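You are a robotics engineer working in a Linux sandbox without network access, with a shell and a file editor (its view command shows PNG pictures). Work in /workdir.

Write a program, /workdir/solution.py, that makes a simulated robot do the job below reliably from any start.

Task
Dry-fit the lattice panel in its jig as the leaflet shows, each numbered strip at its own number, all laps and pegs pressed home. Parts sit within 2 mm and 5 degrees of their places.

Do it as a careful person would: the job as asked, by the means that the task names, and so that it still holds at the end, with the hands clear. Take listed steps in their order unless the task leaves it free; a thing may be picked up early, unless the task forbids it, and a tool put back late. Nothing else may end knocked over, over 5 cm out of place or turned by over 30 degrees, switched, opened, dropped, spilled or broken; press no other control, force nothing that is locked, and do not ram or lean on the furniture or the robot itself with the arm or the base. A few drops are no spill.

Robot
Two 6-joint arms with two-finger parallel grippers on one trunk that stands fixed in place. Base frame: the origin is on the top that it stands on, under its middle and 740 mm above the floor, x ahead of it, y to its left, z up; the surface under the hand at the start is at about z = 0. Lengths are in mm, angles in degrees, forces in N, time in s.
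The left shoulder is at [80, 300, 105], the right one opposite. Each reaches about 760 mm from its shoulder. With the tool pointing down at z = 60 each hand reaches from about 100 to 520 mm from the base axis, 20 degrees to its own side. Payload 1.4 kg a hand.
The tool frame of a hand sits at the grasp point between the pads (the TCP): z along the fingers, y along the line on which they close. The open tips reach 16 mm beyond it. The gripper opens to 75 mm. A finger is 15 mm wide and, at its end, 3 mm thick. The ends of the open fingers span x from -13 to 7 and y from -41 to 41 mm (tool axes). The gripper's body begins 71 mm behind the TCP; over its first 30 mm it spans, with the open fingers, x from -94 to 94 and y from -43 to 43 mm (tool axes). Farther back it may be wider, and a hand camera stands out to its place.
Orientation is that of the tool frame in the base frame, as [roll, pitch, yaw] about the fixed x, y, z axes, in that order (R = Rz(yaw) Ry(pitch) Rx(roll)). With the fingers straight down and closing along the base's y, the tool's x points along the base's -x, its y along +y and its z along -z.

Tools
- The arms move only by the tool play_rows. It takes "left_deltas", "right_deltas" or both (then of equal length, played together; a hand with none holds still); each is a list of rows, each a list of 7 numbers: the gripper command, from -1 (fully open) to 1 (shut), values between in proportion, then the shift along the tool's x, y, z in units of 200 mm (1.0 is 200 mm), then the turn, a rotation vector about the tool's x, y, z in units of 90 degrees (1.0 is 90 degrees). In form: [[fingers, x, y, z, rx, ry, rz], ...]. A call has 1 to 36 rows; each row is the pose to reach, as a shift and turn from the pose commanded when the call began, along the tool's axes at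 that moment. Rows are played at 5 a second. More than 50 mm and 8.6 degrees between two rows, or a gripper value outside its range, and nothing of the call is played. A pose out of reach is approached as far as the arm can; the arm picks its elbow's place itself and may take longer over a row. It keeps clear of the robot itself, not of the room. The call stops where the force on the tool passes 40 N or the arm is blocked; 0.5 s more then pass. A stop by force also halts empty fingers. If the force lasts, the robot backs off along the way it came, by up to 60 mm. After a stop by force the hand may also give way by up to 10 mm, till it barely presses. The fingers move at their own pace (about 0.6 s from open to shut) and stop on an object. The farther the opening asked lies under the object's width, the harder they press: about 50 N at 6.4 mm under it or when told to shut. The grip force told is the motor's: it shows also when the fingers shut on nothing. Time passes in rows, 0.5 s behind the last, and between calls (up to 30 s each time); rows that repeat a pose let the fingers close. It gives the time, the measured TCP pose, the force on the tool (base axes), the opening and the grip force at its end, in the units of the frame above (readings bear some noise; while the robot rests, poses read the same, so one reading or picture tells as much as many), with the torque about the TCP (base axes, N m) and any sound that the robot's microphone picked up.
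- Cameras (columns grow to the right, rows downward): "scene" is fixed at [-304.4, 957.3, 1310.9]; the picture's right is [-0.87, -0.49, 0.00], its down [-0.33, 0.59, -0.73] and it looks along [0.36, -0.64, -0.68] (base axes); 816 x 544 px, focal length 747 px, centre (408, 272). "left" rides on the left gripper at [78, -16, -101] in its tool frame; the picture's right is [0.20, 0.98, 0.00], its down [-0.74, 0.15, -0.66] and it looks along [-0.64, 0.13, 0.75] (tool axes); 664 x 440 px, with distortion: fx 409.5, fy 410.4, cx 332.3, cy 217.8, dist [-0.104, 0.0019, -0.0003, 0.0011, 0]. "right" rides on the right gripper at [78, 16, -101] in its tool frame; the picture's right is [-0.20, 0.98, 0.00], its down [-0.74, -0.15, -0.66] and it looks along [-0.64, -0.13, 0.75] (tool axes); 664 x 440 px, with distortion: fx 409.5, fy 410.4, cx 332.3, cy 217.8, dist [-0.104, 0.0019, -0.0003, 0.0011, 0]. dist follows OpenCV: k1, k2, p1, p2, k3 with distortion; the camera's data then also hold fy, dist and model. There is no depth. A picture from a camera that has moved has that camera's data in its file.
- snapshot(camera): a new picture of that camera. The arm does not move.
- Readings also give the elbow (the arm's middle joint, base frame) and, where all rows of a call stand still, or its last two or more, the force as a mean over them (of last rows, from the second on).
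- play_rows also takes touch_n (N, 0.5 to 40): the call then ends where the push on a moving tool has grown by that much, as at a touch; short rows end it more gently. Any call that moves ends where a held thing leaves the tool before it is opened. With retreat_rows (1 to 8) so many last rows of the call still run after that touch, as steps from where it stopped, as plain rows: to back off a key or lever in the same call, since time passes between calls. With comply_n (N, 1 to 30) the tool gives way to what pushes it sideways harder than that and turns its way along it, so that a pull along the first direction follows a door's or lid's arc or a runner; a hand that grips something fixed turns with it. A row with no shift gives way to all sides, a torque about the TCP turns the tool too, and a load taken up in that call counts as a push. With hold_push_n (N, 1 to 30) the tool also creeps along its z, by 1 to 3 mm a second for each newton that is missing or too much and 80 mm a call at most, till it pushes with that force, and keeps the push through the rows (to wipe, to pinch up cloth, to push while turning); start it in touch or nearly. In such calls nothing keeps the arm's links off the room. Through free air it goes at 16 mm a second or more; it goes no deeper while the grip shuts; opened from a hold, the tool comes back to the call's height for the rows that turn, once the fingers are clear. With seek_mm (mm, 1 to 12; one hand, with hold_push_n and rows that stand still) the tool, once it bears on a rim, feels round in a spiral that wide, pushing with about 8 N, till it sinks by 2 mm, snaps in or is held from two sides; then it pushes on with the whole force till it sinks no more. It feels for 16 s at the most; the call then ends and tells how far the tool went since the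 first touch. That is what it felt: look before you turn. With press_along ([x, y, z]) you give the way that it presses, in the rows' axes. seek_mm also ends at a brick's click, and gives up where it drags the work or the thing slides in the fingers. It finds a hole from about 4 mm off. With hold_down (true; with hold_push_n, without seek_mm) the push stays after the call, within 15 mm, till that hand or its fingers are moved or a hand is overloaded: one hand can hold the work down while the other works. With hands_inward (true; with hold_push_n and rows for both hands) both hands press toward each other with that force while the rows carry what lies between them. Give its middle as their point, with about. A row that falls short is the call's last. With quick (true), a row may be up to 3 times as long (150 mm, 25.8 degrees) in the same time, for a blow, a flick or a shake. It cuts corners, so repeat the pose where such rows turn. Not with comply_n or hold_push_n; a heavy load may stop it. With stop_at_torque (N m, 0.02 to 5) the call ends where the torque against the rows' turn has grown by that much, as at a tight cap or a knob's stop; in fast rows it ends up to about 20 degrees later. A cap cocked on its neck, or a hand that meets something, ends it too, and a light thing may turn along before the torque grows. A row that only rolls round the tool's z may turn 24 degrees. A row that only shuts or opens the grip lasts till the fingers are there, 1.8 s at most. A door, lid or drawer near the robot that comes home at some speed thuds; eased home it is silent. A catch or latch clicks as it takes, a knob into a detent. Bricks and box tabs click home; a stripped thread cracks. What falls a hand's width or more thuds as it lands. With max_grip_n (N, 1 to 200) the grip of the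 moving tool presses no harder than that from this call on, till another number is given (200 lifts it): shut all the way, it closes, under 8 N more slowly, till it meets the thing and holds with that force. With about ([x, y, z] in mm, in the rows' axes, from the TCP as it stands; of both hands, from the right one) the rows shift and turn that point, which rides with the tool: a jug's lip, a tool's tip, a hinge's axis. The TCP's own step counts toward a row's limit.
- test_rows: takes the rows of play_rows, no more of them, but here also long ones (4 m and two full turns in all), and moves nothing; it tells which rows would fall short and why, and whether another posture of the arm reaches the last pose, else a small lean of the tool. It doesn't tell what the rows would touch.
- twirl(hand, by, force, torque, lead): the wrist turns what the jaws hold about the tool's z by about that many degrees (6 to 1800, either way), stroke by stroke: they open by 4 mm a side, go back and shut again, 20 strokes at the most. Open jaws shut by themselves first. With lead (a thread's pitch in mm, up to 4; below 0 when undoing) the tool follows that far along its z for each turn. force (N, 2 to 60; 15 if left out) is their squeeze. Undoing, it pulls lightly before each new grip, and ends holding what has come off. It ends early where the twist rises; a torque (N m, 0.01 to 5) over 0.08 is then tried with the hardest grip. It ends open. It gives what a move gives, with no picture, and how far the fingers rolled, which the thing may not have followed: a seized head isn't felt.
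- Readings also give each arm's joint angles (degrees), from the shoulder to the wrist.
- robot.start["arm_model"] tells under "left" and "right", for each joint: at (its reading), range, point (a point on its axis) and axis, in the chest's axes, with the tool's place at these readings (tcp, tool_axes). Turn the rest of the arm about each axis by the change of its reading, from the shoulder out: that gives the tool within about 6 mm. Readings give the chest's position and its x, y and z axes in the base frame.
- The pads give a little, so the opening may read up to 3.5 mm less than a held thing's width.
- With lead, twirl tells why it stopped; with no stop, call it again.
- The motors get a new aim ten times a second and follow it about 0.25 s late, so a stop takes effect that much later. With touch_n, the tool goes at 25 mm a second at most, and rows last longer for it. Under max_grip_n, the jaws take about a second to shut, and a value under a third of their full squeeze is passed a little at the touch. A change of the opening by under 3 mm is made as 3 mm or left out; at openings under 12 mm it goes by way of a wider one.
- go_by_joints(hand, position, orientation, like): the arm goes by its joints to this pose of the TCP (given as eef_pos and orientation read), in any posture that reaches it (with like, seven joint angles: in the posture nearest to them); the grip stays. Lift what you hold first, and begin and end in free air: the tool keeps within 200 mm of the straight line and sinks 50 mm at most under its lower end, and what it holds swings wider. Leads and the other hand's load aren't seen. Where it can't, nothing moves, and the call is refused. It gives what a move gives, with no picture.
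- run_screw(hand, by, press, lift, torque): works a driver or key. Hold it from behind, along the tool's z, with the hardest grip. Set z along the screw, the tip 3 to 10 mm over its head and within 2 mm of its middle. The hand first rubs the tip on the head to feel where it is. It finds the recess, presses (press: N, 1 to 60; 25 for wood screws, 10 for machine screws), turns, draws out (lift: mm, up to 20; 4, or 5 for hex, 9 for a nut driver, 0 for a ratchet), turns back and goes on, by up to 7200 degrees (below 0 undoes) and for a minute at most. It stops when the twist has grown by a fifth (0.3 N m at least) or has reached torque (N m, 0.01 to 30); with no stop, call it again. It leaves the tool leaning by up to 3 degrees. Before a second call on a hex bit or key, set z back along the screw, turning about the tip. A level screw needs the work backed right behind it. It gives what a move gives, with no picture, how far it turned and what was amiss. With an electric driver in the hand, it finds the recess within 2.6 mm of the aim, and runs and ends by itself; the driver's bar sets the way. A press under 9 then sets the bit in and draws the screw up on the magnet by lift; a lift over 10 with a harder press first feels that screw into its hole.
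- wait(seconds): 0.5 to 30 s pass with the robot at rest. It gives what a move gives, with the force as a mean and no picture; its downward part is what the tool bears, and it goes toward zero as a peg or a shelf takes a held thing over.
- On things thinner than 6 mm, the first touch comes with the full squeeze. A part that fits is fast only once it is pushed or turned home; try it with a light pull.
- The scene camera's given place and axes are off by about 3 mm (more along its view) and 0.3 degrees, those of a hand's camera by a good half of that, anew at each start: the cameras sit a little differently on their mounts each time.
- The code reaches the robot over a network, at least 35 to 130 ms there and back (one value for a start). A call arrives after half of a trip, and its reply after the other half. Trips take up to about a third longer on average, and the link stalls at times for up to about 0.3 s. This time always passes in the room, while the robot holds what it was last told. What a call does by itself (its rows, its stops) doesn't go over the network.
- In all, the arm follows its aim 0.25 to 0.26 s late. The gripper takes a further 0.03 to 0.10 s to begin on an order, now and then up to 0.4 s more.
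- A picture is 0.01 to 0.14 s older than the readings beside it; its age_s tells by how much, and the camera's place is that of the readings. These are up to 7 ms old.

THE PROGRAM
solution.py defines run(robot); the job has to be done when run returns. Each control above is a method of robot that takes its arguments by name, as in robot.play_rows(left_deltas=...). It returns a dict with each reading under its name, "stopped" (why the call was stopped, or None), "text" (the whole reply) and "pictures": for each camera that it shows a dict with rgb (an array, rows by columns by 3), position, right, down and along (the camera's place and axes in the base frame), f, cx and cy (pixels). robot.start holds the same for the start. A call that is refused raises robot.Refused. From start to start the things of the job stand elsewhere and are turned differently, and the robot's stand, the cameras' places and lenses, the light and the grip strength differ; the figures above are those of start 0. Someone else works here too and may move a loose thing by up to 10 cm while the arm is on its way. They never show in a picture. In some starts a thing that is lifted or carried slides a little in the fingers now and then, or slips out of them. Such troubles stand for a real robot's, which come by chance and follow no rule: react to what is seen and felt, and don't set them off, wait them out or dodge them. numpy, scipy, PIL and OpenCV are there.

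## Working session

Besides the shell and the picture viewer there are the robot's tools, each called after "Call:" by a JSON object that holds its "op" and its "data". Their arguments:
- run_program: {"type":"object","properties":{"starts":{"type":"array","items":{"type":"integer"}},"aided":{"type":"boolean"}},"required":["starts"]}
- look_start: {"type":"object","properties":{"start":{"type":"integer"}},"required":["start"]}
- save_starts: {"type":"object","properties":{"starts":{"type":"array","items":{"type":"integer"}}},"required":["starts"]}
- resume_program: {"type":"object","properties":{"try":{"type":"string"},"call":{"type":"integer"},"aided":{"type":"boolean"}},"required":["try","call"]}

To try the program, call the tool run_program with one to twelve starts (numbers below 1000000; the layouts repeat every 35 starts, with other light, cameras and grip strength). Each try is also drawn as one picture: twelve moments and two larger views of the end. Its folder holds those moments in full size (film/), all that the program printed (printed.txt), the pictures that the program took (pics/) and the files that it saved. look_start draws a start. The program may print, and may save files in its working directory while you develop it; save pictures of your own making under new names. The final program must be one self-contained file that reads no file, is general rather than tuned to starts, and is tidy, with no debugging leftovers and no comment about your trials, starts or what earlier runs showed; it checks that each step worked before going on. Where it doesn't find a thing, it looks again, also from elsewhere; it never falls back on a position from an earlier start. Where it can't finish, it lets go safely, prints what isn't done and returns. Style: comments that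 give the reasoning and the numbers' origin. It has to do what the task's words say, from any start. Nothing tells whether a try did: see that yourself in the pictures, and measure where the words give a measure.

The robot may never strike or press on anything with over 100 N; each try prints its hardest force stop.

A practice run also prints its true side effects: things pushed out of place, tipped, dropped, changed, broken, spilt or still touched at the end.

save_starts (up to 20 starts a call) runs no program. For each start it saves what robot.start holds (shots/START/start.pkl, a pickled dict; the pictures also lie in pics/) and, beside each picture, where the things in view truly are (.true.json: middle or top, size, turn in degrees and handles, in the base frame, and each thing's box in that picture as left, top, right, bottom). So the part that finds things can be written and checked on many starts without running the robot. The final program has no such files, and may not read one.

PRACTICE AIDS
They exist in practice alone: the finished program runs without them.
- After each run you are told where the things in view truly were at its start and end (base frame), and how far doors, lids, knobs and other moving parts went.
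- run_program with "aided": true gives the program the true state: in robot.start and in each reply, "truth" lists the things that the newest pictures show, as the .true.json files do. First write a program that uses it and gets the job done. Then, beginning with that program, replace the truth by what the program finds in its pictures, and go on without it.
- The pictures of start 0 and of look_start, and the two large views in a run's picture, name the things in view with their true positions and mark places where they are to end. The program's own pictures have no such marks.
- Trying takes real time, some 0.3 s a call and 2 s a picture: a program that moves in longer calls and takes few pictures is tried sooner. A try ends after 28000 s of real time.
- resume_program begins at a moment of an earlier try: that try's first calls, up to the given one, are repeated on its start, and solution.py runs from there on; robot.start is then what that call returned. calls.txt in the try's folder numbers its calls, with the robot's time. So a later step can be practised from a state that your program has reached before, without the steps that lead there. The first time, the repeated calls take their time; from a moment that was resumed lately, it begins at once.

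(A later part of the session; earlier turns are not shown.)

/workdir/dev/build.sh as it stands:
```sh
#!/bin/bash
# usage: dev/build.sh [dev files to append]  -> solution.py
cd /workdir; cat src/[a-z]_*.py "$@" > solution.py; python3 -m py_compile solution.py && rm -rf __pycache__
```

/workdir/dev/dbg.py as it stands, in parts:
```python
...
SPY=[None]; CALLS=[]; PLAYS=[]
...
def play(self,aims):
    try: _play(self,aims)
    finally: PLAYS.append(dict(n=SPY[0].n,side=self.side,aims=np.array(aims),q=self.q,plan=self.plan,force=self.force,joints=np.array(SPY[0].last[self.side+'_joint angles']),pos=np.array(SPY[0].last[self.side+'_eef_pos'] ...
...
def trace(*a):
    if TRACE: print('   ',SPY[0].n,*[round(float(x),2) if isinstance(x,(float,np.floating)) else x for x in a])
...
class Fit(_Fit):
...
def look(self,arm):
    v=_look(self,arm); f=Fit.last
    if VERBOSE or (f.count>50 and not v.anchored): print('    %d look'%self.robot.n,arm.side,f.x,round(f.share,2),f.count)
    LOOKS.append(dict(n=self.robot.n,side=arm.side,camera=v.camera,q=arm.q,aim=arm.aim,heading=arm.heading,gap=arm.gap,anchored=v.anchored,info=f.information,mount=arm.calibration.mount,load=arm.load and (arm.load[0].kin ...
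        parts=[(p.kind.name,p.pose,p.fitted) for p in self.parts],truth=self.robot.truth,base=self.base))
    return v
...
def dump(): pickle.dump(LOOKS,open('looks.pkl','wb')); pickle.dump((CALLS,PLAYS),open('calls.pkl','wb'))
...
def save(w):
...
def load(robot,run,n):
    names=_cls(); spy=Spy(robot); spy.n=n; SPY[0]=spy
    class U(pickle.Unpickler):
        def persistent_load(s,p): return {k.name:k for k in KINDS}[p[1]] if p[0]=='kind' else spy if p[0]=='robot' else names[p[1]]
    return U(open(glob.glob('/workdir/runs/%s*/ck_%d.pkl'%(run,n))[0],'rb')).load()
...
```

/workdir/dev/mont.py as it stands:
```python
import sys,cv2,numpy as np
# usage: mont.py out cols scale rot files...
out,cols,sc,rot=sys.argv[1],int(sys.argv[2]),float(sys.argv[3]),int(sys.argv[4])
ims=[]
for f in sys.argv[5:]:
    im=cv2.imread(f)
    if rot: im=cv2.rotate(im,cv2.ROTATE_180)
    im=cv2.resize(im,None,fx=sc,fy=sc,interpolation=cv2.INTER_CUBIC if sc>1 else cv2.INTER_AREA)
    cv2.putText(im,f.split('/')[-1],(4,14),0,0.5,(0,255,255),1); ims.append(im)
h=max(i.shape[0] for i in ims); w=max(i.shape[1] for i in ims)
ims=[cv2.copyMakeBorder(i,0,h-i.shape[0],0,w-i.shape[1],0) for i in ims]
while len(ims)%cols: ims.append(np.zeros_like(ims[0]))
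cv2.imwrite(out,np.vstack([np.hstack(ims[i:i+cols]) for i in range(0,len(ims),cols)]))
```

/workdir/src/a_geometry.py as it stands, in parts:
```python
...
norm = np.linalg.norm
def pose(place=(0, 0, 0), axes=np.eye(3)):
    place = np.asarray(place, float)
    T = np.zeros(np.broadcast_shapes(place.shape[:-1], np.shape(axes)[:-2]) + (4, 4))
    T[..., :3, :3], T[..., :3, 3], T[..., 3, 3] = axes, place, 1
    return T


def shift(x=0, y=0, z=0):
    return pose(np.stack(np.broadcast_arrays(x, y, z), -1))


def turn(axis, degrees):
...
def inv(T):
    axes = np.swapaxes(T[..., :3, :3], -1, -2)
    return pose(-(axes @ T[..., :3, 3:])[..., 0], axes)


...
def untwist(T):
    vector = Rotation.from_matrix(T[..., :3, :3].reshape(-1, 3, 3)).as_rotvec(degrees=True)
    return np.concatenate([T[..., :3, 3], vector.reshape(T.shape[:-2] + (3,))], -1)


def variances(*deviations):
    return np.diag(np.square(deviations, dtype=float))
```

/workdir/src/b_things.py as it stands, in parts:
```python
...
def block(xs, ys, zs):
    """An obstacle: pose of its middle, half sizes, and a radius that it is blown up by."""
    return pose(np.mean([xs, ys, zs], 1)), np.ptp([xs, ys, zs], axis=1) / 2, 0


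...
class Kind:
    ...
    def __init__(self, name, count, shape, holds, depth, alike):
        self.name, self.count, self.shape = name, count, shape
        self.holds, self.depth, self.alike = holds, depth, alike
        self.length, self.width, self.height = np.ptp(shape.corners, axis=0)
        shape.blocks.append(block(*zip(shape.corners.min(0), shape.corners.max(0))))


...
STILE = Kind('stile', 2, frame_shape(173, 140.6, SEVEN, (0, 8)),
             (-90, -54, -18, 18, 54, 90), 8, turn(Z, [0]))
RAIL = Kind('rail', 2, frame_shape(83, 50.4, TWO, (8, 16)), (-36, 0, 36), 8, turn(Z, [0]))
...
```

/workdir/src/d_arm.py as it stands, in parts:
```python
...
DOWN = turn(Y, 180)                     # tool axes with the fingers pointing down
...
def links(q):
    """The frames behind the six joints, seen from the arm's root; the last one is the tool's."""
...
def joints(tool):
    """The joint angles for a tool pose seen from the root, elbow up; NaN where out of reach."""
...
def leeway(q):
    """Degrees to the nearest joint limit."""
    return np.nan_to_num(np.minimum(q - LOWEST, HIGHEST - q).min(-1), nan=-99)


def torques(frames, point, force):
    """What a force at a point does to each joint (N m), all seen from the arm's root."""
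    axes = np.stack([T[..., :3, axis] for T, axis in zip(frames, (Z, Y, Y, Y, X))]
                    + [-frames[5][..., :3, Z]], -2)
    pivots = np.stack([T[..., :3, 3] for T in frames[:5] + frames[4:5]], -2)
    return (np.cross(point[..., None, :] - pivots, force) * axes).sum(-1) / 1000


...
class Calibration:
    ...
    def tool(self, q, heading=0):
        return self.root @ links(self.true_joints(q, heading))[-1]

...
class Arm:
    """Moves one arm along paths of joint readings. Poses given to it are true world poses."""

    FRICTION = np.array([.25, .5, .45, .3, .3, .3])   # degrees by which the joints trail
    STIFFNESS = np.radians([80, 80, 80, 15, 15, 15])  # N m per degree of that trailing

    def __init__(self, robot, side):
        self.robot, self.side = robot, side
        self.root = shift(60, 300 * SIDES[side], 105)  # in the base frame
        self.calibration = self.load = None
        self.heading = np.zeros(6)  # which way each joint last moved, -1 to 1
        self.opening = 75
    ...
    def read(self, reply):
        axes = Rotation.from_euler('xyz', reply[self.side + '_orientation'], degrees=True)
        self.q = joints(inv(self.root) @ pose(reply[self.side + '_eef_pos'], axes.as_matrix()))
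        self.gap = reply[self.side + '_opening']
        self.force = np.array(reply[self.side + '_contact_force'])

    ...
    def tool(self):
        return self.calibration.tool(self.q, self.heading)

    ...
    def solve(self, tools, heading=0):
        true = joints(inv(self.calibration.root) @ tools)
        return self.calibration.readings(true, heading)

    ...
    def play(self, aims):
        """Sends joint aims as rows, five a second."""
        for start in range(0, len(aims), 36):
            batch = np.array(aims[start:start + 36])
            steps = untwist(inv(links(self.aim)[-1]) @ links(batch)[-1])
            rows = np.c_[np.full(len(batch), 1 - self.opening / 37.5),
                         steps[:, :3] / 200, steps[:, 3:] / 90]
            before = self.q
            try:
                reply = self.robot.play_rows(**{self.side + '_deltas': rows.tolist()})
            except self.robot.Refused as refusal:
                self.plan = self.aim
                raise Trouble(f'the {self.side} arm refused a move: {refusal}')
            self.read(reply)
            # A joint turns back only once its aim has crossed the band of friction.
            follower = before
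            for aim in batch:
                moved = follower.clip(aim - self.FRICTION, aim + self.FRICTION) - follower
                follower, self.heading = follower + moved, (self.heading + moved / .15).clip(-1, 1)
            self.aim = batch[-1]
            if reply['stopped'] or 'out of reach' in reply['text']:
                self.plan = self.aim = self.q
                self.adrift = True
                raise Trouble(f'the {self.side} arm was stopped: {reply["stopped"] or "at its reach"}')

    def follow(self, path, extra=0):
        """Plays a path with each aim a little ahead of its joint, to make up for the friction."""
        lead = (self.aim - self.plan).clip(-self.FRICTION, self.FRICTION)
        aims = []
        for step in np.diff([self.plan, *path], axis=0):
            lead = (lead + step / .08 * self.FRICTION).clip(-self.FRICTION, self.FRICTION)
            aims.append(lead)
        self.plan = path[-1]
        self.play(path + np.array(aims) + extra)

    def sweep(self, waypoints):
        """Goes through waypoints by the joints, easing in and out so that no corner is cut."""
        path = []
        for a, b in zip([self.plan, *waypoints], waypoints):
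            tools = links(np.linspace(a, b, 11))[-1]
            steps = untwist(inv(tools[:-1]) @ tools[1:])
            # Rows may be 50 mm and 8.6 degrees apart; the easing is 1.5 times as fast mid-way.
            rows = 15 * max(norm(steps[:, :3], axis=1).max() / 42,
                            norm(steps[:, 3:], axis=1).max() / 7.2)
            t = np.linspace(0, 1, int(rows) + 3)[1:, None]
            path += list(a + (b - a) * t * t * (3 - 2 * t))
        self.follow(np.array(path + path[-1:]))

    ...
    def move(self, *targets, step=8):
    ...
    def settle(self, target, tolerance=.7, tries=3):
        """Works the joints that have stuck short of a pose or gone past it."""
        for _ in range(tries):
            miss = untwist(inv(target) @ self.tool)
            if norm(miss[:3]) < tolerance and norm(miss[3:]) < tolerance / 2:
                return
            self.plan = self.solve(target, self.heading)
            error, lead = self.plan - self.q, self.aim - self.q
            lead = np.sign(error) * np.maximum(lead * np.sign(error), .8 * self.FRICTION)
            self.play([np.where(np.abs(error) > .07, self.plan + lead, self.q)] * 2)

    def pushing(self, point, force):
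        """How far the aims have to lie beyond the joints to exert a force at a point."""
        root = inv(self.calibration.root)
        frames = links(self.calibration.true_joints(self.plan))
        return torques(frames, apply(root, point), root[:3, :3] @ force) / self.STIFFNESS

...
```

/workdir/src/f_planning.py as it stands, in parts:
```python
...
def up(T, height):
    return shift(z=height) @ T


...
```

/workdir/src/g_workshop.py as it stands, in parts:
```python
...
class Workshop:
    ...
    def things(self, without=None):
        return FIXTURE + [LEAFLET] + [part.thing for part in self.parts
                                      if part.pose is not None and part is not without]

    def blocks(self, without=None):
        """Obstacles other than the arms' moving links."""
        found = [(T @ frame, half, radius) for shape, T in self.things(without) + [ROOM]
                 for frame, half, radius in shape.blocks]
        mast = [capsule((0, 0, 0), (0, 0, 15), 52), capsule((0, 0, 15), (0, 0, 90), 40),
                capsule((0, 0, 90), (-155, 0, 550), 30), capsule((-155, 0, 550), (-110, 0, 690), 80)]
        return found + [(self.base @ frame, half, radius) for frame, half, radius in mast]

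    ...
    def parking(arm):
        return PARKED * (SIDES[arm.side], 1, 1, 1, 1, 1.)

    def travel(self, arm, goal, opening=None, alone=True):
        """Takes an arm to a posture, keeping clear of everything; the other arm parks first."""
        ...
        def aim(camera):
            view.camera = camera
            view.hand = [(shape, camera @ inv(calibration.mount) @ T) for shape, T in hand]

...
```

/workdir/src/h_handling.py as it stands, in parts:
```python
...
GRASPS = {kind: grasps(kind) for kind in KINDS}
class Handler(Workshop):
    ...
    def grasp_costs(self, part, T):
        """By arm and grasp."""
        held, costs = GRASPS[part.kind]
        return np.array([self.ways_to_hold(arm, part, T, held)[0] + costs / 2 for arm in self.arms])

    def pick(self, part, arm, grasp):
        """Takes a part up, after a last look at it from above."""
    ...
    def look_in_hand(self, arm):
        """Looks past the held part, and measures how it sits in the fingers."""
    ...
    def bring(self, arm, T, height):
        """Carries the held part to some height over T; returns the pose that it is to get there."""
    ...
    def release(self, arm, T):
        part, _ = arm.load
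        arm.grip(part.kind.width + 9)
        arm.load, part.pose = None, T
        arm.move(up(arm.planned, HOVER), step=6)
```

```bash
cd /workdir && cat > tmp/p2.py <<'E'
exec(open('/workdir/dev/lib.py').read())
C,P=pickle.load(open(glob.glob('/workdir/runs/011*/calls.pkl')[0],'rb'))
print(C[3][3])
q0=P[0]['plan']
for p in P[1:67]:
    print(p['n'],p['aims'][-1][0]-q0[0] if 0 else '%.1f'%(p['aims'][-1][0]-q0[0]),p['q']-p['aims'][-1],p['joints'], p['pos'])
for a,b in((67,97),(97,127)):
    E=np.array([p['q']-p['aims'][-1] for p in P[a:b]]); D=np.array([p['aims'][-1]-o['aims'][-1] for o,p in zip(P[a-1:b],P[a:b])])
    print(a,E.mean(0),E.std(0))
    if a==67:
        for j in range(6):
            o=np.argsort(D[:,j]); print(j,' '.join('%.1f:%.2f'%(D[i,j],E[i,j]) for i in o))
    dp=np.array([links(p['q'])[-1][:3,3]-links(p['aims'][-1])[-1][:3,3] for p in P[a:b]]); print(dp.mean(0),dp.std(0))
E
OMP_NUM_THREADS=1 python3 tmp/p2.py
```

```text
{'stopped': None, 'clock': 287.4, 'left_eef_pos': [175.8, 342.8, 272.1], 'left_orientation': [-179.4, 41.4, -159.2], 'left_contact_force': [0.5, -0.3, 0.8], 'left_mean force': [0.27, -0.37, 0.47], 'left_ft_torque': [0.01, -0.01, 0.03], 'left_opening': 12.0, 'left_finger_force': 0.0, 'left_joint angles': [-21.3, -45.3, 0.0, 99.9, 84.0, 89.1, -0.4], 'left_elbow': [-96.0, 239.0, 291.0], 'right_eef_pos': [309.5, -85.0, 75.6], 'right_orientation': [-177.2, -0.9, -93.0], 'right_contact_force': [0.1, -0.2, -0.2], 'right_mean force': [-0.28, -0.52, -0.18], 'right_ft_torque': [0.01, -0.02, 0.01], 'right_opening': 12.0, 'right_finger_force': 0.0, 'right_joint angles': [47.1, 19.3, 0.0, 93.4, 66.1, 92.8, -39.9], 'right_elbow': [132.9, -220.9, 353.9], "right joints allow a turn about the tool's z of": [170.0, -80.0], 'chest position': [0.0, -0.1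, 104.9], 'chest axes': [[1.0, 0.0, 0.0], [0.0, 1.0, 0.0], [0.0, 0.0, 1.0]]}
88 0.0 [-0.08 -0.24 -0.29  0.39 -0.05 -0.13] [ 47.1  19.3   0.   93.4  66.1  92.8 -39.9] [309.5 -85.   75.6]
89 0.0 [-0.08 -0.24 -0.29  0.39 -0.05 -0.13] [ 47.1  19.3   0.   93.4  66.1  92.8 -39.9] [309.5 -85.   75.6]
90 0.0 [-0.08 -0.24 -0.29  0.39 -0.05 -0.13] [ 47.1  19.3   0.   93.4  66.1  92.8 -39.9] [309.5 -85.   75.6]
91 0.0 [-0.08 -0.24 -0.29  0.39 -0.05 -0.13] [ 47.1  19.3   0.   93.4  66.1  92.8 -39.9] [309.5 -85.   75.6]
92 0.0 [-0.08 -0.24 -0.29  0.39 -0.05 -0.13] [ 47.1  19.3   0.   93.4  66.1  92.8 -39.9] [309.5 -85.   75.6]
93 0.0 [-0.08 -0.24 -0.29  0.39 -0.05 -0.13] [ 47.1  19.3   0.   93.4  66.1  92.8 -39.9] [309.5 -85.   75.6]
94 0.0 [-0.08 -0.24 -0.29  0.39 -0.05 -0.13] [ 47.1  19.3   0.   93.4  66.1  92.8 -39.9] [309.5 -85.   75.6]
95 0.1 [-0.03 -0.37 -0.32  0.18 -0.23 -0.18] [ 47.2  19.3   0.   93.5  66.1  92.8 -40. ] [309.2 -84.4  75.5]
96 0.2 [-0.23 -0.52 -0.17  0.06  0.05 -0.09] [ 47.1  19.3   0.   93.7  66.1  92.4 -40.2] [308.2 -84.9  74.6]
97 0.3 [-0.13 -0.43 -0.12  0.12 -0.08 -0.29] [ 47.3  19.4   0.   93.9  66.3  92.5 -40.2] [306.4 -85.2  73.1]
98 0.4 [-0.12 -0.58 -0.05 -0.03 -0.25 -0.4 ] [ 47.4  19.4   0.   94.   66.2  92.5 -40.2] [305.7 -85.3  72.7]
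99 0.5 [-0.07 -0.59  0.15  0.02 -0.02 -0.27] [ 47.6  19.4   0.   94.4  66.2  92.2 -40.3] [303.2 -85.6  71. ]
100 0.6 [-0.14 -0.63  0.16 -0.11 -0.11 -0.3 ] [ 47.6  19.5   0.   94.5  66.3  92.1 -40.4] [302.8 -85.8  70.3]
101 0.7 [-0.13 -0.75  0.12 -0.26 -0.21 -0.41] [ 47.7  19.5   0.   94.5  66.2  92.2 -40.4] [302.3 -85.4  70.1]
102 0.8 [-0.12 -0.58  0.11 -0.43 -0.28 -0.43] [ 47.8  19.8   0.   94.5  66.2  92.2 -40.5] [301.7 -85.1  68.3]
103 0.9 [-0.18 -0.62  0.3  -0.48 -0.07 -0.48] [ 47.9  19.9   0.   94.8  66.3  91.9 -40.6] [299.8 -85.6  66.8]
104 1.0 [-0.05 -0.72  0.15 -0.54 -0.17 -0.31] [ 48.1  19.9   0.   94.8  66.3  91.8 -40.8] [299.2 -84.6  67. ]
105 1.1 [-0.02 -0.49  0.05 -0.33 -0.3  -0.36] [ 48.2  20.2   0.   94.8  66.6  91.8 -40.8] [297.8 -85.2  65.5]
106 1.2 [-0.1  -0.55 -0.05 -0.43 -0.04 -0.37] [ 48.2  20.2   0.   94.8  66.6  91.5 -41. ] [297.  -84.5  65.1]
107 1.3 [-0.03 -0.46 -0.15 -0.23 -0.18 -0.46] [ 48.4  20.4   0.   94.9  66.8  91.6 -41. ] [295.5 -84.9  64.3]
108 1.4 [ 0.05 -0.57 -0.05 -0.52 -0.28 -0.54] [ 48.6  20.4   0.   95.   66.7  91.5 -41. ] [294.7 -84.3  63.5]
109 1.5 [-0.15 -0.48 -0.14 -0.21  0.   -0.36] [ 48.5  20.6   0.   95.   67.1  91.2 -41.2] [293.2 -85.4  62.6]
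110 1.4 [-0.02 -0.3  -0.08 -0.07  0.03 -0.09] [ 48.5  20.6   0.   95.   67.1  91.2 -41.4] [293.4 -85.4  62.4]
111 1.3 [-0.07 -0.2   0.01  0.03  0.13  0.05] [ 48.4  20.6   0.   95.   67.1  91.2 -41.5] [294.  -86.   62.4]
112 1.2 [-0.01 -0.13  0.16  0.11  0.22  0.2 ] [ 48.3  20.7   0.   95.   67.1  91.2 -41.5] [294.1 -86.3  62.4]
113 1.1 [ 0.1  -0.03  0.3  -0.   -0.02 -0.1 ] [ 48.3  20.6   0.   95.   66.9  91.5 -41.1] [295.  -86.4  62.3]
114 1.0 [0.11 0.18 0.08 0.22 0.14 0.08] [ 48.3  20.7   0.   94.8  67.   91.5 -41.2] [295.9 -85.9  62.9]
115 0.9 [0.1  0.2  0.27 0.18 0.23 0.1 ] [ 48.1  20.7   0.   94.8  66.9  91.5 -41.1] [296.4 -86.2  62.9]
116 0.8 [0.19 0.29 0.17 0.09 0.03 0.03] [ 48.1  20.6   0.   94.7  66.7  91.9 -41. ] [298.2 -85.5  63.7]
117 0.7 [ 0.15  0.32  0.21 -0.04  0.17  0.17] [ 48.   20.6   0.   94.5  66.5  91.8 -41. ] [299.5 -85.   64.1]
118 0.6 [0.15 0.49 0.23 0.21 0.28 0.27] [ 47.9  20.6   0.   94.5  66.6  91.8 -41. ] [299.7 -85.6  64.1]
119 0.5 [0.07 0.57 0.33 0.32 0.38 0.35] [ 47.7  20.6   0.   94.5  66.6  91.8 -41. ] [300.3 -86.4  64.2]
120 0.4 [0.2  0.68 0.45 0.08 0.11 0.33] [ 47.7  20.6   0.   94.5  66.3  92.2 -40.8] [301.8 -86.   64.1]
121 0.3 [0.16 0.68 0.45 0.16 0.26 0.37] [ 47.6  20.5   0.   94.4  66.3  92.2 -40.8] [302.6 -86.   64.9]
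122 0.2 [0.03 0.71 0.45 0.3  0.36 0.21] [ 47.4  20.5   0.   94.3  66.3  92.2 -40.5] [303.5 -86.7  65.7]
123 0.1 [0.15 0.78 0.23 0.22 0.14 0.11] [ 47.4  20.4   0.   94.   66.1  92.4 -40.3] [305.6 -85.5  67.1]
124 0.0 [0.16 0.81 0.19 0.26 0.21 0.11] [ 47.3  20.4   0.   93.8  66.1  92.5 -40.3] [306.6 -85.2  68. ]
125 -0.1 [0.09 0.69 0.31 0.06 0.34 0.18] [ 47.1  20.2   0.   93.8  65.8  92.5 -40.2] [308.  -84.9  68.9]
126 -0.2 [ 0.23  0.44  0.37 -0.27  0.09  0.16] [ 47.2  19.8   0.   93.8  65.4  92.8 -40.1] [310.  -83.8  70.9]
127 -0.3 [0.24 0.63 0.34 0.01 0.2  0.25] [ 47.1  19.8   0.   93.8  65.5  92.8 -40.1] [310.2 -84.3  71. ]
128 -0.4 [ 0.18  0.65  0.37  0.   -0.01  0.22] [ 46.9  19.8   0.   93.7  65.4  93.  -39.9] [311.9 -85.   71.8]
129 -0.5 [ 0.1   0.49  0.48 -0.21  0.18  0.31] [ 46.8  19.6   0.   93.6  65.1  93.  -39.9] [313.4 -84.6  73. ]
130 -0.6 [ 0.09  0.65  0.49 -0.01  0.22  0.41] [ 46.6  19.6   0.   93.6  65.2  93.  -39.9] [313.9 -85.2  73.1]
131 -0.7 [ 0.23  0.57  0.61 -0.14 -0.01  0.29] [ 46.6  19.4   0.   93.6  65.   93.4 -39.8] [314.9 -85.   74.1]
132 -0.8 [ 0.15  0.47  0.62 -0.09  0.12  0.18] [ 46.5  19.2   0.   93.5  64.9  93.4 -39.5] [315.9 -85.2  75.5]
133 -0.9 [0.16 0.61 0.59 0.1  0.22 0.26] [ 46.4  19.3   0.   93.3  65.   93.4 -39.5] [316.4 -85.4  75.8]
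134 -1.0 [0.19 0.52 0.67 0.13 0.29 0.33] [ 46.3  19.1   0.   93.3  65.   93.4 -39.5] [317.  -85.4  76.9]
135 -1.1 [0.24 0.7  0.5  0.17 0.07 0.3 ] [ 46.3  19.1   0.   93.2  64.8  93.7 -39.4] [318.8 -85.2  77.7]
136 -1.2 [0.2  0.72 0.28 0.32 0.19 0.14] [ 46.1  19.    0.   92.8  64.9  93.7 -39. ] [320.  -84.8  79.4]
137 -1.3 [0.18 0.78 0.24 0.33 0.26 0.26] [ 46.   19.    0.   92.6  64.8  93.7 -39. ] [321.3 -84.6  80.2]
138 -1.4 [0.22 0.76 0.22 0.35 0.1  0.23] [ 46.   18.9   0.   92.5  64.8  94.  -38.9] [322.6 -84.7  81.5]
139 -1.5 [0.25 0.85 0.19 0.45 0.19 0.3 ] [ 45.9  18.9   0.   92.4  64.7  94.  -38.9] [323.3 -84.6  82.1]
140 -1.4 [ 0.15  0.61  0.08 -0.07  0.03  0.2 ] [ 45.9  18.7   0.   92.4  64.3  94.  -38.9] [324.7 -83.4  82.8]
141 -1.3 [ 0.19  0.53 -0.05 -0.08 -0.01 -0.04] [ 46.   18.7   0.   92.4  64.3  94.  -38.8] [323.8 -82.8  82.8]
142 -1.2 [ 0.07  0.42 -0.13 -0.05 -0.09 -0.12] [ 46.   18.7   0.   92.4  64.5  94.  -38.8] [323.4 -83.3  82.8]
143 -1.1 [ 0.02  0.22  0.05 -0.25 -0.26 -0.27] [ 46.   18.7   0.   92.6  64.5  94.  -38.8] [322.7 -83.8  82.2]
144 -1.0 [-0.    0.11  0.09 -0.35 -0.33 -0.25] [ 46.1  18.7   0.   92.7  64.5  94.  -38.9] [322.  -83.9  81.7]
145 -0.9 [-0.09  0.1   0.07  0.04 -0.06 -0.07] [ 46.2  18.7   0.   92.8  64.9  93.6 -39.1] [319.7 -84.9  80.8]
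146 -0.8 [-0.14  0.01 -0.07 -0.03 -0.16 -0.23] [ 46.2  18.7   0.   92.9  64.9  93.6 -39.1] [319.5 -84.6  80.9]
147 -0.7 [-0.05 -0.14 -0.12  0.   -0.24 -0.32] [ 46.4  18.7   0.   92.8  65.1  93.6 -39.1] [318.2 -84.3  81. ]
148 -0.6 [-0.06 -0.22 -0.21 -0.14 -0.06 -0.43] [ 46.5  18.7   0.   92.9  65.1  93.3 -39.1] [317.4 -83.2  80.7]
149 -0.5 [ 0.   -0.34 -0.29  0.12 -0.19 -0.48] [ 46.6  18.7   0.   92.9  65.4  93.3 -39.1] [315.8 -83.7  80.9]
150 -0.4 [ 0.05 -0.43 -0.42  0.17 -0.28 -0.53] [ 46.8  18.7   0.   92.9  65.6  93.3 -39.1] [314.9 -83.4  81. ]
151 -0.3 [-0.09 -0.52 -0.38  0.08 -0.   -0.6 ] [ 46.8  18.7   0.   93.   65.5  93.  -39.2] [313.8 -83.4  80.1]
152 -0.2 [-0.09 -0.65 -0.16 -0.03 -0.19 -0.2 ] [ 46.8  18.7   0.   93.3  65.6  93.  -39.7] [313.  -84.2  79.1]
153 -0.1 [-0.05 -0.66 -0.18 -0.16 -0.28 -0.34] [ 47.   18.8   0.   93.3  65.6  93.  -39.7] [312.2 -83.8  78.3]
67 [ 0.04  0.14  0.05 -0.02 -0.03 -0.07] [0.19 0.58 0.35 0.24 0.26 0.25]
0 -3.1:0.39 -2.3:0.12 -2.0:0.25 -1.9:0.03 -1.9:0.19 -1.8:0.30 -1.8:0.03 -1.7:0.34 -1.2:0.30 -1.1:0.13 -0.7:0.10 -0.6:0.31 -0.5:0.19 -0.4:0.09 -0.3:0.12 -0.2:-0.01 0.0:0.02 0.1:0.05 0.2:0.00 0.3:-0.10 0.5:-0.20 0.7:-0.17 1.3:0.01 1.7:-0.20 1.8:-0.12 2.2:-0.16 2.7:-0.34 3.0:-0.10 3.0:-0.25 3.4:-0.08
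1 -3.3:1.05 -3.0:0.94 -2.5:0.78 -2.4:0.50 -2.2:0.69 -2.1:0.90 -1.9:0.60 -1.6:0.75 -1.5:0.43 -1.1:0.51 -1.1:0.58 -0.9:0.57 -0.5:0.82 -0.3:0.55 -0.0:0.53 -0.0:-0.27 0.5:0.38 1.1:-0.51 1.2:-0.32 1.2:-0.54 1.5:-0.41 1.7:-0.35 1.8:-0.28 1.8:-0.54 1.9:-0.30 1.9:-0.75 2.2:-0.39 2.3:-0.51 2.5:-0.68 2.8:-0.56
2 -3.0:0.59 -2.9:0.62 -2.2:0.23 -1.8:0.42 -1.7:0.64 -1.3:0.89 -1.0:0.11 -0.9:0.13 -0.8:0.40 -0.8:0.41 -0.7:0.02 -0.6:0.16 -0.3:0.10 -0.1:-0.04 0.0:0.19 0.3:-0.12 0.3:-0.01 0.5:-0.24 0.6:-0.19 0.7:-0.29 0.7:-0.28 0.9:-0.32 0.9:-0.32 1.2:-0.24 1.4:0.08 1.5:-0.13 1.6:-0.55 1.7:-0.26 1.8:-0.52 2.0:0.06
3 -3.8:0.56 -3.7:0.46 -2.9:0.26 -2.1:0.20 -1.5:0.05 -1.1:-0.19 -1.1:0.06 -0.7:0.20 -0.6:-0.01 -0.6:0.10 -0.3:0.02 -0.2:-0.17 -0.2:0.22 -0.0:0.17 -0.0:0.09 0.2:0.25 0.3:-0.07 0.3:-0.08 0.5:-0.01 0.9:-0.00 1.0:-0.24 1.1:-0.24 1.1:-0.23 1.4:-0.29 1.7:-0.06 1.8:-0.38 1.8:-0.24 1.9:-0.46 2.0:-0.21 2.9:-0.32
4 -2.7:0.31 -2.5:0.41 -1.6:0.18 -1.6:0.26 -1.5:0.36 -1.3:0.23 -1.3:0.41 -1.1:0.18 -0.9:0.19 -0.7:0.10 -0.5:0.17 -0.5:0.13 -0.5:0.01 -0.4:0.05 -0.2:0.01 0.0:-0.04 0.1:-0.19 0.4:-0.27 1.0:-0.36 1.1:-0.23 1.1:-0.10 1.3:-0.13 1.3:-0.37 1.4:-0.32 1.6:-0.13 1.6:-0.44 1.8:-0.48 1.8:-0.43 2.1:-0.24 2.7:-0.04
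5 -3.1:0.30 -2.8:0.08 -2.2:0.37 -1.3:0.28 -1.2:0.27 -0.9:0.07 -0.8:-0.07 -0.5:-0.05 -0.4:0.05 -0.4:0.25 -0.4:0.16 -0.3:0.02 -0.2:0.05 -0.2:-0.13 -0.1:-0.05 -0.0:-0.30 0.0:-0.10 0.1:0.26 0.2:-0.10 0.4:-0.13 0.4:-0.31 0.5:-0.40 0.8:-0.23 0.8:-0.16 1.0:-0.24 1.4:-0.24 1.7:-0.34 2.3:-0.41 2.3:-0.62 2.3:-0.46
[-0.29 -0.02 -0.99] [1.47 1.65 3.28]
97 [ 0.03  0.12  0.07  0.03  0.06 -0.07] [0.09 0.17 0.21 0.18 0.1  0.13]
[-0.62 -0.14 -0.94] [0.65 0.71 0.82]
```

```bash
cd /workdir && python3 - <<'E'
s=open('src/d_arm.py').read()
s=s.replace("FRICTION = np.array([.25, .5, .45, .3, .3, .3])   # degrees by which the joints trail","FRICTION = np.array([.18, .55, .35, .22, .22, .25])  # degrees by which the joints trail")
s=s.replace('''        """Sends joint aims as rows, five a second."""
''','''        """Sends joint aims as rows, five a second, with more in between where steps are long."""
        tools = links(np.array([self.aim, *aims]))[-1]
        steps = untwist(inv(tools[:-1]) @ tools[1:])
        counts = np.maximum(norm(steps[:, :3], axis=1) / 46, norm(steps[:, 3:], axis=1) / 8) + 1
        aims = np.vstack([np.linspace(a, b, int(count) + 1)[1:]
                          for a, b, count in zip([self.aim, *aims], aims, counts)])
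''')
a=s.index("    def follow(self"); b=s.index("    def sweep(self")
s=s[:a]+'''    def follow(self, path, extra=0):
        """Plays a path with each aim a little ahead of its joint, to make up for the friction."""
        lead = (self.aim - self.plan - self.bearing(self.plan)).clip(-self.FRICTION, self.FRICTION)
        aims = []
        for step in np.diff([self.plan, *path], axis=0):
            lead = (lead + step / .08 * self.FRICTION).clip(-self.FRICTION, self.FRICTION)
            aims.append(lead)
        self.plan = path[-1]
        self.play(path + np.array(aims) + self.bearing(path) + extra)

    def bearing(self, q):
        """How far the aims have to lie beyond the joints to carry the load."""
        if not self.load:
            return 0
        part, seat = self.load
        frames = links(q)
        return torques(frames, (frames[-1] @ seat)[..., :3, 3], (0, 0, part.kind.weight)) \\
            / self.STIFFNESS

'''+s[b:]
a=s.index("            error, lead = self.plan - self.q"); b=s.index("    def pushing(self")
s=s[:a]+'''            error = self.plan - self.q
            # A stuck joint breaks away with a jump of about 0.3 degrees; less can't be mended.
            lead = np.maximum((self.aim - self.q) * np.sign(error) - .15, .8 * self.FRICTION)
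            self.play([np.where(np.abs(error) > .15, self.plan + lead * np.sign(error), self.aim)])

'''+s[b:]
open('src/d_arm.py','w').write(s)
s=open('src/b_things.py').read()
s=s.replace("        shape.blocks.append(block(*zip(shape.corners.min(0), shape.corners.max(0))))","        self.weight = 5.5e-6 * self.length * self.width * self.height  # hardwood, less the notches\n        shape.blocks.append(block(*zip(shape.corners.min(0), shape.corners.max(0))))")
open('src/b_things.py','w').write(s)
E
cat > dev/xlib.py <<'E'
def off(arm,G): return untwist(inv(G)@arm.tool@arm.load[1])
def best(w,parts,G):
    opts=[]
    for p in parts:
        c=w.grasp_costs(p,p.pose)+w.grasp_costs(p,G); a,g=np.unravel_index(c.argmin(),c.shape); opts.append((c.min(),p,w.arms[a],g))
    c,p,a,g=min(opts,key=lambda o:o[0]); print('cost',round(c,1),p.kind.name,a.side,untwist(GRASPS[p.kind][0][g])); return p,a,g
def seek(arm,F,r):
    down=arm.tool[:3,:3].T@(0,0,-1); t=SPY[0].clock
    rep=arm.robot.play_rows(**{arm.side+'_deltas':[[1,0,0,0,0,0,0]]*2},hold_push_n=F,seek_mm=r,press_along=down.tolist())
    arm.read(rep); arm.plan=arm.aim=arm.q; arm.adrift=True; print('seek took',round(SPY[0].clock-t,1))
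def push(arm,G,F,rows=3):
    arm.play(np.linspace(arm.aim,arm.plan+arm.pushing(G[:3,3],np.array(F,float)),rows+1)[1:]); trace('push',F,off(arm,G),arm.force)
def result(w,arm,part,G):
    v=w.look(arm)
    f=Fit(v,[(part.kind.shape,G)],w.things(part)+v.hand,G,variances(1,1,3,1,1,1)); trace('result',f.x,f.share,f.count)
def approach(w,arm,G,entry,bias=(0,0)):
    G=w.bring(arm,G,entry+6); tool=shift(*bias)@G@inv(arm.load[1])
    trace('hover',off(arm,G),arm.force)
    arm.move(up(tool,entry+3),step=2); trace('near',off(arm,G),arm.force); arm.settle(up(tool,entry+3),.8,3); trace('settled',off(arm,G),arm.force)
    return G,tool
E
cat > dev/x2.py <<'E'
def run(robot):
    w=load(robot,'010',86); w.__class__=Handler
    global VERBOSE
    try:
        VERBOSE=True
        for G,sx in ((shift(67,0,12)@turn(Z,90),1),(shift(-67,0,12)@turn(Z,-90),-1)):
            p,arm,g=best(w,[p for p in w.parts if p.kind is STILE and not p.fitted],G)
            w.pick(p,arm,g); G,tool=approach(w,arm,G,6,(-sx*1.,0))
            arm.move(up(tool,0),step=2); trace('down',off(arm,G),arm.force)
            arm.plan=arm.solve(G@inv(arm.load[1]))
            push(arm,G,(sx*1.5,0,-1));push(arm,G,(sx*3,0,-1));push(arm,G,(sx*3,0,-5)); push(arm,G,(sx*1.5,0,-1))
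            w.release(arm,G); p.fitted=True; result(w,arm,p,G)
            save(w); print('ck',w.robot.n)
        for G in (shift(0,-157,12),shift(0,157,12)@turn(Z,180)):
            p,arm,g=best(w,[p for p in w.parts if p.kind is RAIL and not p.fitted],G)
            w.pick(p,arm,g); save(w); print('ck',w.robot.n); G,tool=approach(w,arm,G,16)
            arm.move(up(tool,6),step=2); trace('down',off(arm,G),arm.force)
            seek(arm,15,4); trace('sought',off(arm,G),arm.force)
            w.look_in_hand(arm); trace('looked',off(arm,G))
            w.release(arm,G); p.fitted=True; result(w,arm,p,G)
            save(w); print('ck',w.robot.n)
    except Exception: traceback.print_exc()
    dump()
E
dev/build.sh dev/dbg.py dev/xlib.py dev/x2.py
```

```text
(no output)
```

Call:
{"op": "resume_program", "data": {"try": "010_start3", "call": 86}}

```text
start 3: the program ran to its end; ended at 340 s after 31 calls; force stops 0; side effects: none; picture: runs/012_start3/film.png
truly, at the start (base frame, mm): frame stile middle [321.0, -219.0, 8.0], turned -5.0 degrees; frame rail middle [352.0, -410.0, 8.0], turned 60.0 degrees; frame stile middle [346.0, -291.0, 8.0], turned -2.0 degrees; frame rail middle [513.0, -419.0, 8.0], turned -45.0 degrees; numbered cross strip middle [147.0, 181.0, 9.0], turned -69.0 degrees; numbered cross strip middle [253.0, 305.0, 16.0], turned -90.0 degrees; numbered cross strip middle [310.0, 222.0, 9.0], turned 6.0 degrees; numbered cross strip middle [335.0, 305.0, 16.0], turned -90.0 degrees; numbered cross strip middle [376.0, 305.0, 16.0], turned -90.0 degrees; numbered cross strip middle [417.0, 305.0, 16.0], turned -90.0 degrees; numbered cross strip middle [458.0, 305.0, 16.0], turned -90.0 degrees; long notched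 strip middle [461.0, 15.0, 16.0], turned -90.0 degrees; long notched strip middle [499.0, 15.0, 16.0], turned -90.0 degrees; corner peg middle [267.0, 420.0, 23.0], turned -90.0 degrees; corner peg middle [312.0, 420.0, 23.0], turned -90.0 degrees; corner peg middle [357.0, 420.0, 23.0], turned -90.0 degrees
truly, at the end (base frame, mm): frame stile middle [321.0, -219.0, 8.0], turned -5.0 degrees; frame rail middle [352.0, -410.0, 8.0], turned 60.0 degrees; frame stile middle [377.0, 15.0, 20.0], turned 90.0 degrees; frame rail middle [513.0, -419.0, 8.0], turned -45.0 degrees; numbered cross strip middle [147.0, 181.0, 9.0], turned -69.0 degrees; numbered cross strip middle [253.0, 305.0, 16.0], turned -90.0 degrees; numbered cross strip middle [310.0, 222.0, 9.0], turned 6.0 degrees; numbered cross strip middle [335.0, 305.0, 16.0], turned -90.0 degrees; numbered cross strip middle [376.0, 305.0, 16.0], turned -90.0 degrees; numbered cross strip middle [417.0, 305.0, 16.0], turned -90.0 degrees; numbered cross strip middle [458.0, 305.0, 16.0], turned -90.0 degrees; long notched strip middle [461.0, 15.0, 16.0], turned -90.0 degrees; long notched strip middle [499.0, 15.0, 16.0], turned -90.0 degrees; corner peg middle [267.0, 420.0, 23.0], turned -90.0 degrees; corner peg middle [312.0, 420.0, 23.0], turned -90.0 degrees; corner peg middle [357.0, 420.0, 23.0], turned -90.0 degrees
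cost 10.1 stile right [-20.32   0.    24.71   0.   170.     0.  ]
    88 look right [ 0.6  -0.12  1.22  0.23 -0.04  0.12] 0.76 125
    88 refit [-1.77  1.85  1.47 -0.02 -0.14  0.03]
    93 at grasp [ 0.5  -0.07  0.31 -0.01  0.02 -0.13] [-0.6 -0.6 -0.1]
    94 gripped [ 1.09 -0.18  0.91 -0.01  0.22 -0.03] 31.2 [ 0.2 -0.5  1.4]
    95 lifted 31.2 [ 0.1 -0.2 -1.6]
    98 look right [ 0.94  0.83  0.19 -0.05 -0.05 -0.03] 0.79 252
    98 in hand [-0.1   0.1   0.26  0.06 -0.06 -0.18] 0.61 107
    98 hover [ 0.61  0.19 14.03 -0.16 -0.1   0.41] [ 0.2 -0.6 -0.3]
    99 near [ 0.62  1.99  9.67  0.14 -0.06  0.17] [-0.2  0.6 -1. ]
    100 settled [ 0.11  1.47  9.55 -0.11  0.14  0.14] [-1.3 -1.6 -0.8]
    101 down [-0.05  1.65  0.78 -0.21  0.05  0.12] [ 0.4  0.5 -0.1]
    102 push (1.5, 0, -1) [-0.65  0.38  0.22 -0.32  0.13  0.2 ] [-2.  -1.9 -0.9]
    103 push (3, 0, -1) [-0.64 -1.28  0.24 -0.52  0.05 -0.02] [-0.7 -0.1 -0.9]
    104 push (3, 0, -5) [-0.68 -1.1  -0.79 -0.32  0.13 -0.01] [-2.2 -0.7  3.2]
    105 push (1.5, 0, -1) [-0.18 -0.9  -0.23 -0.3   0.02  0.1 ] [-2.2 -0.9  1.1]
    108 look right [-0.3   0.18  0.92  0.01  0.23  0.1 ] 0.69 526
    108 result [-0.53 -0.19  0.26 -0.39  0.02  0.01] 0.64 208
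ck 108
cost 20.3 stile left [-97.12   0.    23.79   0.   140.     0.  ]
    112 look left [ 0.36 -0.85 -0.67 -0.13 -0.04 -0.06] 0.77 359
    112 refit [ 0.23  0.19 -0.8  -0.02 -0.05  0.01]
  ! 117 ["left hand out of reach, approached as far as the arm can: row 4 (row 4: the arm would meet the robot's body; short by 5.0 mm and 0.0 degrees)"]
Traceback (most recent call last):
  File "solution.py", line 1630, in run
    w.pick(p,arm,g); G,tool=approach(w,arm,G,6,(-sx*1.,0))
    ~~~~~~^^^^^^^^^
  File "solution.py", line 1496, in pick
    arm.move(tool, step=4)
    ~~~~~~~~^^^^^^^^^^^^^^
  File "solution.py", line 819, in move
    self.follow(np.array(path + path[-1:]))
    ~~~~~~~~~~~^^^^^^^^^^^^^^^^^^^^^^^^^^^^
  File "solution.py", line 776, in follow
    self.play(path + np.array(aims) + self.bearing(path) + extra)
    ~~~~~~~~~^^^^^^^^^^^^^^^^^^^^^^^^^^^^^^^^^^^^^^^^^^^^^^^^^^^^
  File "solution.py", line 1557, in play
    try: _play(self,aims)
         ~~~~~^^^^^^^^^^^
  File "solution.py", line 766, in play
    raise Trouble(f'the {self.side} arm was stopped: {reply["stopped"] or "at its reach"}')
<run_path>.Trouble: the left arm was stopped: at its reach
```

```bash
cd /workdir && ls runs/012_start3/film; cat > tmp/p3.py <<'E'
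exec(open('/workdir/dev/lib.py').read())
C,P=pickle.load(open(glob.glob('/workdir/runs/012*/calls.pkl')[0],'rb'))
print(C[-1][3]); p=P[-1]; print(p['aims']); 
for T in links(p['q']): print((shift(60,300,105)@T)[:3,3])
E
python3 tmp/p3.py; python3 dev/mont.py tmp/a.png 1 1 0 $(ls runs/012_start3/film/* | tail -2)
```

```text
00_282s.png
01_282s.png
02_298s.png
03_298s.png
04_298s.png
05_315s.png
06_315s.png
07_333s.png
08_333s.png
09_333s.png
10_340s.png
11_340s.png
{'stopped': None, 'clock': 340.3, 'left_eef_pos': [226.0, -204.3, 39.6], 'left_orientation': [179.7, 36.9, 172.6], 'left_contact_force': [1.1, -4.0, 4.6], 'left_ft_torque': [0.03, 0.53, -0.1], 'left_opening': 52.0, 'left_finger_force': 0.1, 'left_joint angles': [78.4, 55.8, 0.0, 44.0, 66.7, 124.7, 66.9], 'left_elbow': [107.9, 67.0, 253.0], 'left hand out of reach, approached as far as the arm can': "row 4 (row 4: the arm would meet the robot's body; short by 5.0 mm and 0.0 degrees)", 'right_eef_pos': [176.3, -341.0, 272.2], 'right_orientation': [-179.9, 41.4, 159.9], 'right_contact_force': [-0.3, -1.5, 0.5], 'right_ft_torque': [0.02, 0.0, 0.04], 'right_opening': 41.2, 'right_finger_force': 0.0, 'right_joint angles': [-18.3, -45.3, 0.0, 99.9, 84.0, 91.2, 1.3], 'right_elbow': [-98.9, -247.0, 291.0], "left joints allow a turn about the tool's z of": [30.0, 0.0], 'chest position': [0.0, -0.1, 104.9], 'chest axes': [[1.0, 0.0, 0.0], [0.0, 1.0, 0.0], [0.0, 0.0, 1.0]]}
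[[-78.87  57.06  42.61  67.67  35.78  67.39]
 [-78.88  56.68  43.58  66.8   35.78  67.4 ]
 [-78.88  56.62  44.49  65.95  35.78  67.4 ]
 [-78.89  56.57  45.37  65.13  35.78  67.41]
 [-78.89  56.57  45.37  65.13  35.78  67.41]]
[ 60. 300. 105.]
[ 64.01 280.41 105.  ]
[107.84  66.45 253.31]
[ 158.33 -180.05  270.99]
[ 161.76 -196.84  199.  ]
[ 226.  -204.3   39.6]
```

View /workdir/tmp/a.png

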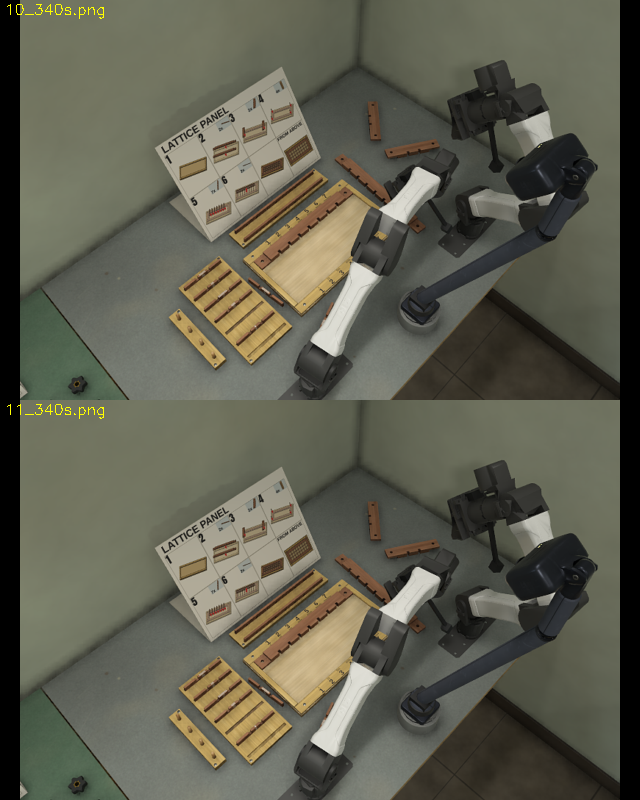

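```bash
cd /workdir && cat > dev/x3.py <<'E'
def run(robot):
    w=load(robot,'012',108); out=[]; rng=np.random.default_rng(0)
    try:
        for arm in w.arms[::-1]: w.travel(arm,w.parking(arm),12,alone=False)
        arm=w.arms[0]
        def test(arm,qs,opening=26):
            steps=untwist(inv(links(arm.aim)[-1])@links(np.array(qs))[-1])
            rows=np.c_[np.full(len(qs),1-opening/37.5),steps[:,:3]/200,steps[:,3:]/90]
            try: return robot.test_rows(**{arm.side+'_deltas':rows.tolist()})
            except robot.Refused as e: return {'text':'REFUSED '+str(e)}
        q=np.array([-78.89,56.57,45.37,65.13,35.78,67.41])
        for d in (-6,-3,0,3,6):
            r=test(arm,list(np.linspace(arm.aim,q+(0,d,0,0,0,0),12)[1:]),52); print(d,r['text'], list(r.keys()))
        r=test(arm,[q],52); print(r['text'])
        r=test(arm,[q+(0,6,0,0,0,0)],52); print(r['text'])
    except Exception: traceback.print_exc()
E
dev/build.sh dev/dbg.py dev/xlib.py dev/x3.py; sed -n 105,110p runs/012_start3/calls.txt; head -3 runs/012_start3/calls.txt
```

```text
105 314.6 s play_rows
106 315.9 s play_rows
107 317.9 s play_rows
108 318.1 s snapshot
109 324.1 s play_rows
110 332.7 s play_rows
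1 1.1 s go_by_joints
2 5.9 s play_rows
3 6.7 s go_by_joints
```

Call:
{"op": "resume_program", "data": {"try": "012_start3", "call": 108}}

```text
start 3: the program ran to its end; ended at 326 s after 9 calls; force stops 0; side effects: none; picture: runs/013_start3/film.png
truly, at the start (base frame, mm): frame stile middle [321.0, -219.0, 8.0], turned -5.0 degrees; frame rail middle [352.0, -410.0, 8.0], turned 60.0 degrees; frame stile middle [346.0, -291.0, 8.0], turned -2.0 degrees; frame rail middle [513.0, -419.0, 8.0], turned -45.0 degrees; numbered cross strip middle [147.0, 181.0, 9.0], turned -69.0 degrees; numbered cross strip middle [253.0, 305.0, 16.0], turned -90.0 degrees; numbered cross strip middle [310.0, 222.0, 9.0], turned 6.0 degrees; numbered cross strip middle [335.0, 305.0, 16.0], turned -90.0 degrees; numbered cross strip middle [376.0, 305.0, 16.0], turned -90.0 degrees; numbered cross strip middle [417.0, 305.0, 16.0], turned -90.0 degrees; numbered cross strip middle [458.0, 305.0, 16.0], turned -90.0 degrees; long notched strip middle [461.0, 15.0, 16.0], turned -90.0 degrees; long notched strip middle [499.0, 15.0, 16.0], turned -90.0 degrees; corner peg middle [267.0, 420.0, 23.0], turned -90.0 degrees; corner peg middle [312.0, 420.0, 23.0], turned -90.0 degrees; corner peg middle [357.0, 420.0, 23.0], turned -90.0 degrees
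truly, at the end (base frame, mm): frame stile middle [321.0, -219.0, 8.0], turned -5.0 degrees; frame rail middle [352.0, -410.0, 8.0], turned 60.0 degrees; frame stile middle [377.0, 15.0, 20.0], turned 90.0 degrees; frame rail middle [513.0, -419.0, 8.0], turned -45.0 degrees; numbered cross strip middle [147.0, 181.0, 9.0], turned -69.0 degrees; numbered cross strip middle [253.0, 305.0, 16.0], turned -90.0 degrees; numbered cross strip middle [335.0, 305.0, 16.0], turned -90.0 degrees; numbered cross strip middle [376.0, 305.0, 16.0], turned -90.0 degrees; numbered cross strip middle [417.0, 305.0, 16.0], turned -90.0 degrees; numbered cross strip middle [458.0, 305.0, 16.0], turned -90.0 degrees; long notched strip middle [461.0, 15.0, 16.0], turned -90.0 degrees; long notched strip middle [499.0, 15.0, 16.0], turned -90.0 degrees; corner peg middle [267.0, 420.0, 23.0], turned -90.0 degrees; corner peg middle [312.0, 420.0, 23.0], turned -90.0 degrees; corner peg middle [357.0, 420.0, 23.0], turned -90.0 degrees; corner peg middle [402.0, 420.0, 23.0], turned -90.0 degrees
-6 every row is in reach ['stopped', 'text', 'every row is in reach', 'pictures']
-3 every row is in reach ['stopped', 'text', 'every row is in reach', 'pictures']
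0 left hand would fall short: row 11 (row 11: the arm would meet the robot's body; short by 11.0 mm and 0.0 degrees; no clear posture reaches the last pose from here; it does with the tool turned by [-12.0, 2.0, -9.0] degrees about the base axes) ['stopped', 'text', 'left hand would fall short', 'pictures']
3 left hand would fall short: row 11 (row 11: the arm would meet the robot's body; short by 30.0 mm and 1.0 degrees; no clear posture reaches the last pose from here; it does with the tool turned by [-12.0, 2.0, -9.0] degrees about the base axes) ['stopped', 'text', 'left hand would fall short', 'pictures']
6 left hand would fall short: row 11 (row 11: the arm would meet the robot's body; short by 24.0 mm and 1.0 degrees; another posture of the arm reaches the last pose) ['stopped', 'text', 'left hand would fall short', 'pictures']
left hand would fall short: row 1 (row 1: joint 4 at its end (1 is at the shoulder); short by 559.0 mm and 25.0 degrees; no clear posture reaches the last pose from here; it does with the tool turned by [-12.0, 2.0, -9.0] degrees about the base axes)
left hand would fall short: row 1 (row 1: joint 4 at its end (1 is at the shoulder); short by 567.0 mm and 26.0 degrees; another posture of the arm reaches the last pose)
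```

```bash
cd /workdir && cat > dev/x3.py <<'E'
import re
def run(robot):
    w=load(robot,'012',108); out=[]; rng=np.random.default_rng(0)
    try:
        for arm in w.arms[::-1]: w.travel(arm,w.parking(arm),12,alone=False)
        arm=w.arms[0]
        def test(arm,qs,opening=26):
            steps=untwist(inv(links(arm.aim)[-1])@links(np.array(qs))[-1])
            rows=np.c_[np.full(len(qs),1-opening/37.5),steps[:,:3]/200,steps[:,3:]/90]
            try: return robot.test_rows(**{arm.side+'_deltas':rows.tolist()})
            except robot.Refused as e: return {'text':'REFUSED '+str(e)}
        t0=time.time()
        while len(out)<900 and time.time()-t0<900:
            a=rng.uniform(0,2*np.pi); k=len(out)%3
            c=np.array([(0,0),(60,300),(60,-300)][k]); p=c+rng.uniform(50,190)*np.array([np.cos(a),np.sin(a)])
            tool=shift(*p,rng.uniform(12,60))@turn(Z,rng.uniform(-180,180))@DOWN@turn(Y,rng.uniform(-40,40))
            d=np.r_[p-c,0]/norm(p-c); d=d*rng.uniform(.5,1)+(0,0,rng.uniform(0,.6))+np.array([rng.uniform(0,.6),0,0]); d/=norm(d)
            path=joints(inv(arm.root)@pose(np.linspace(130,0,24)[:,None]*d)@tool)
            if leeway(path).min()<2: continue
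            mid=arm.aim.copy(); mid[0]=np.clip(path[0,0],-45,60); mid[1]=-10; mid[2]=60
            qs=np.vstack([np.linspace(arm.aim,mid,6)[1:],np.linspace(mid,path[0],8)[1:-1],path])
            op=rng.choice([14,26,52])
            out.append((k,qs,op,test(arm,qs,op)['text']))
        pickle.dump((out,w.arms[1].q),open('tests.pkl','wb')); print(len(out),time.time()-t0)
    except Exception: traceback.print_exc()
E
dev/build.sh dev/dbg.py dev/xlib.py dev/x3.py
```

```text
(no output)
```

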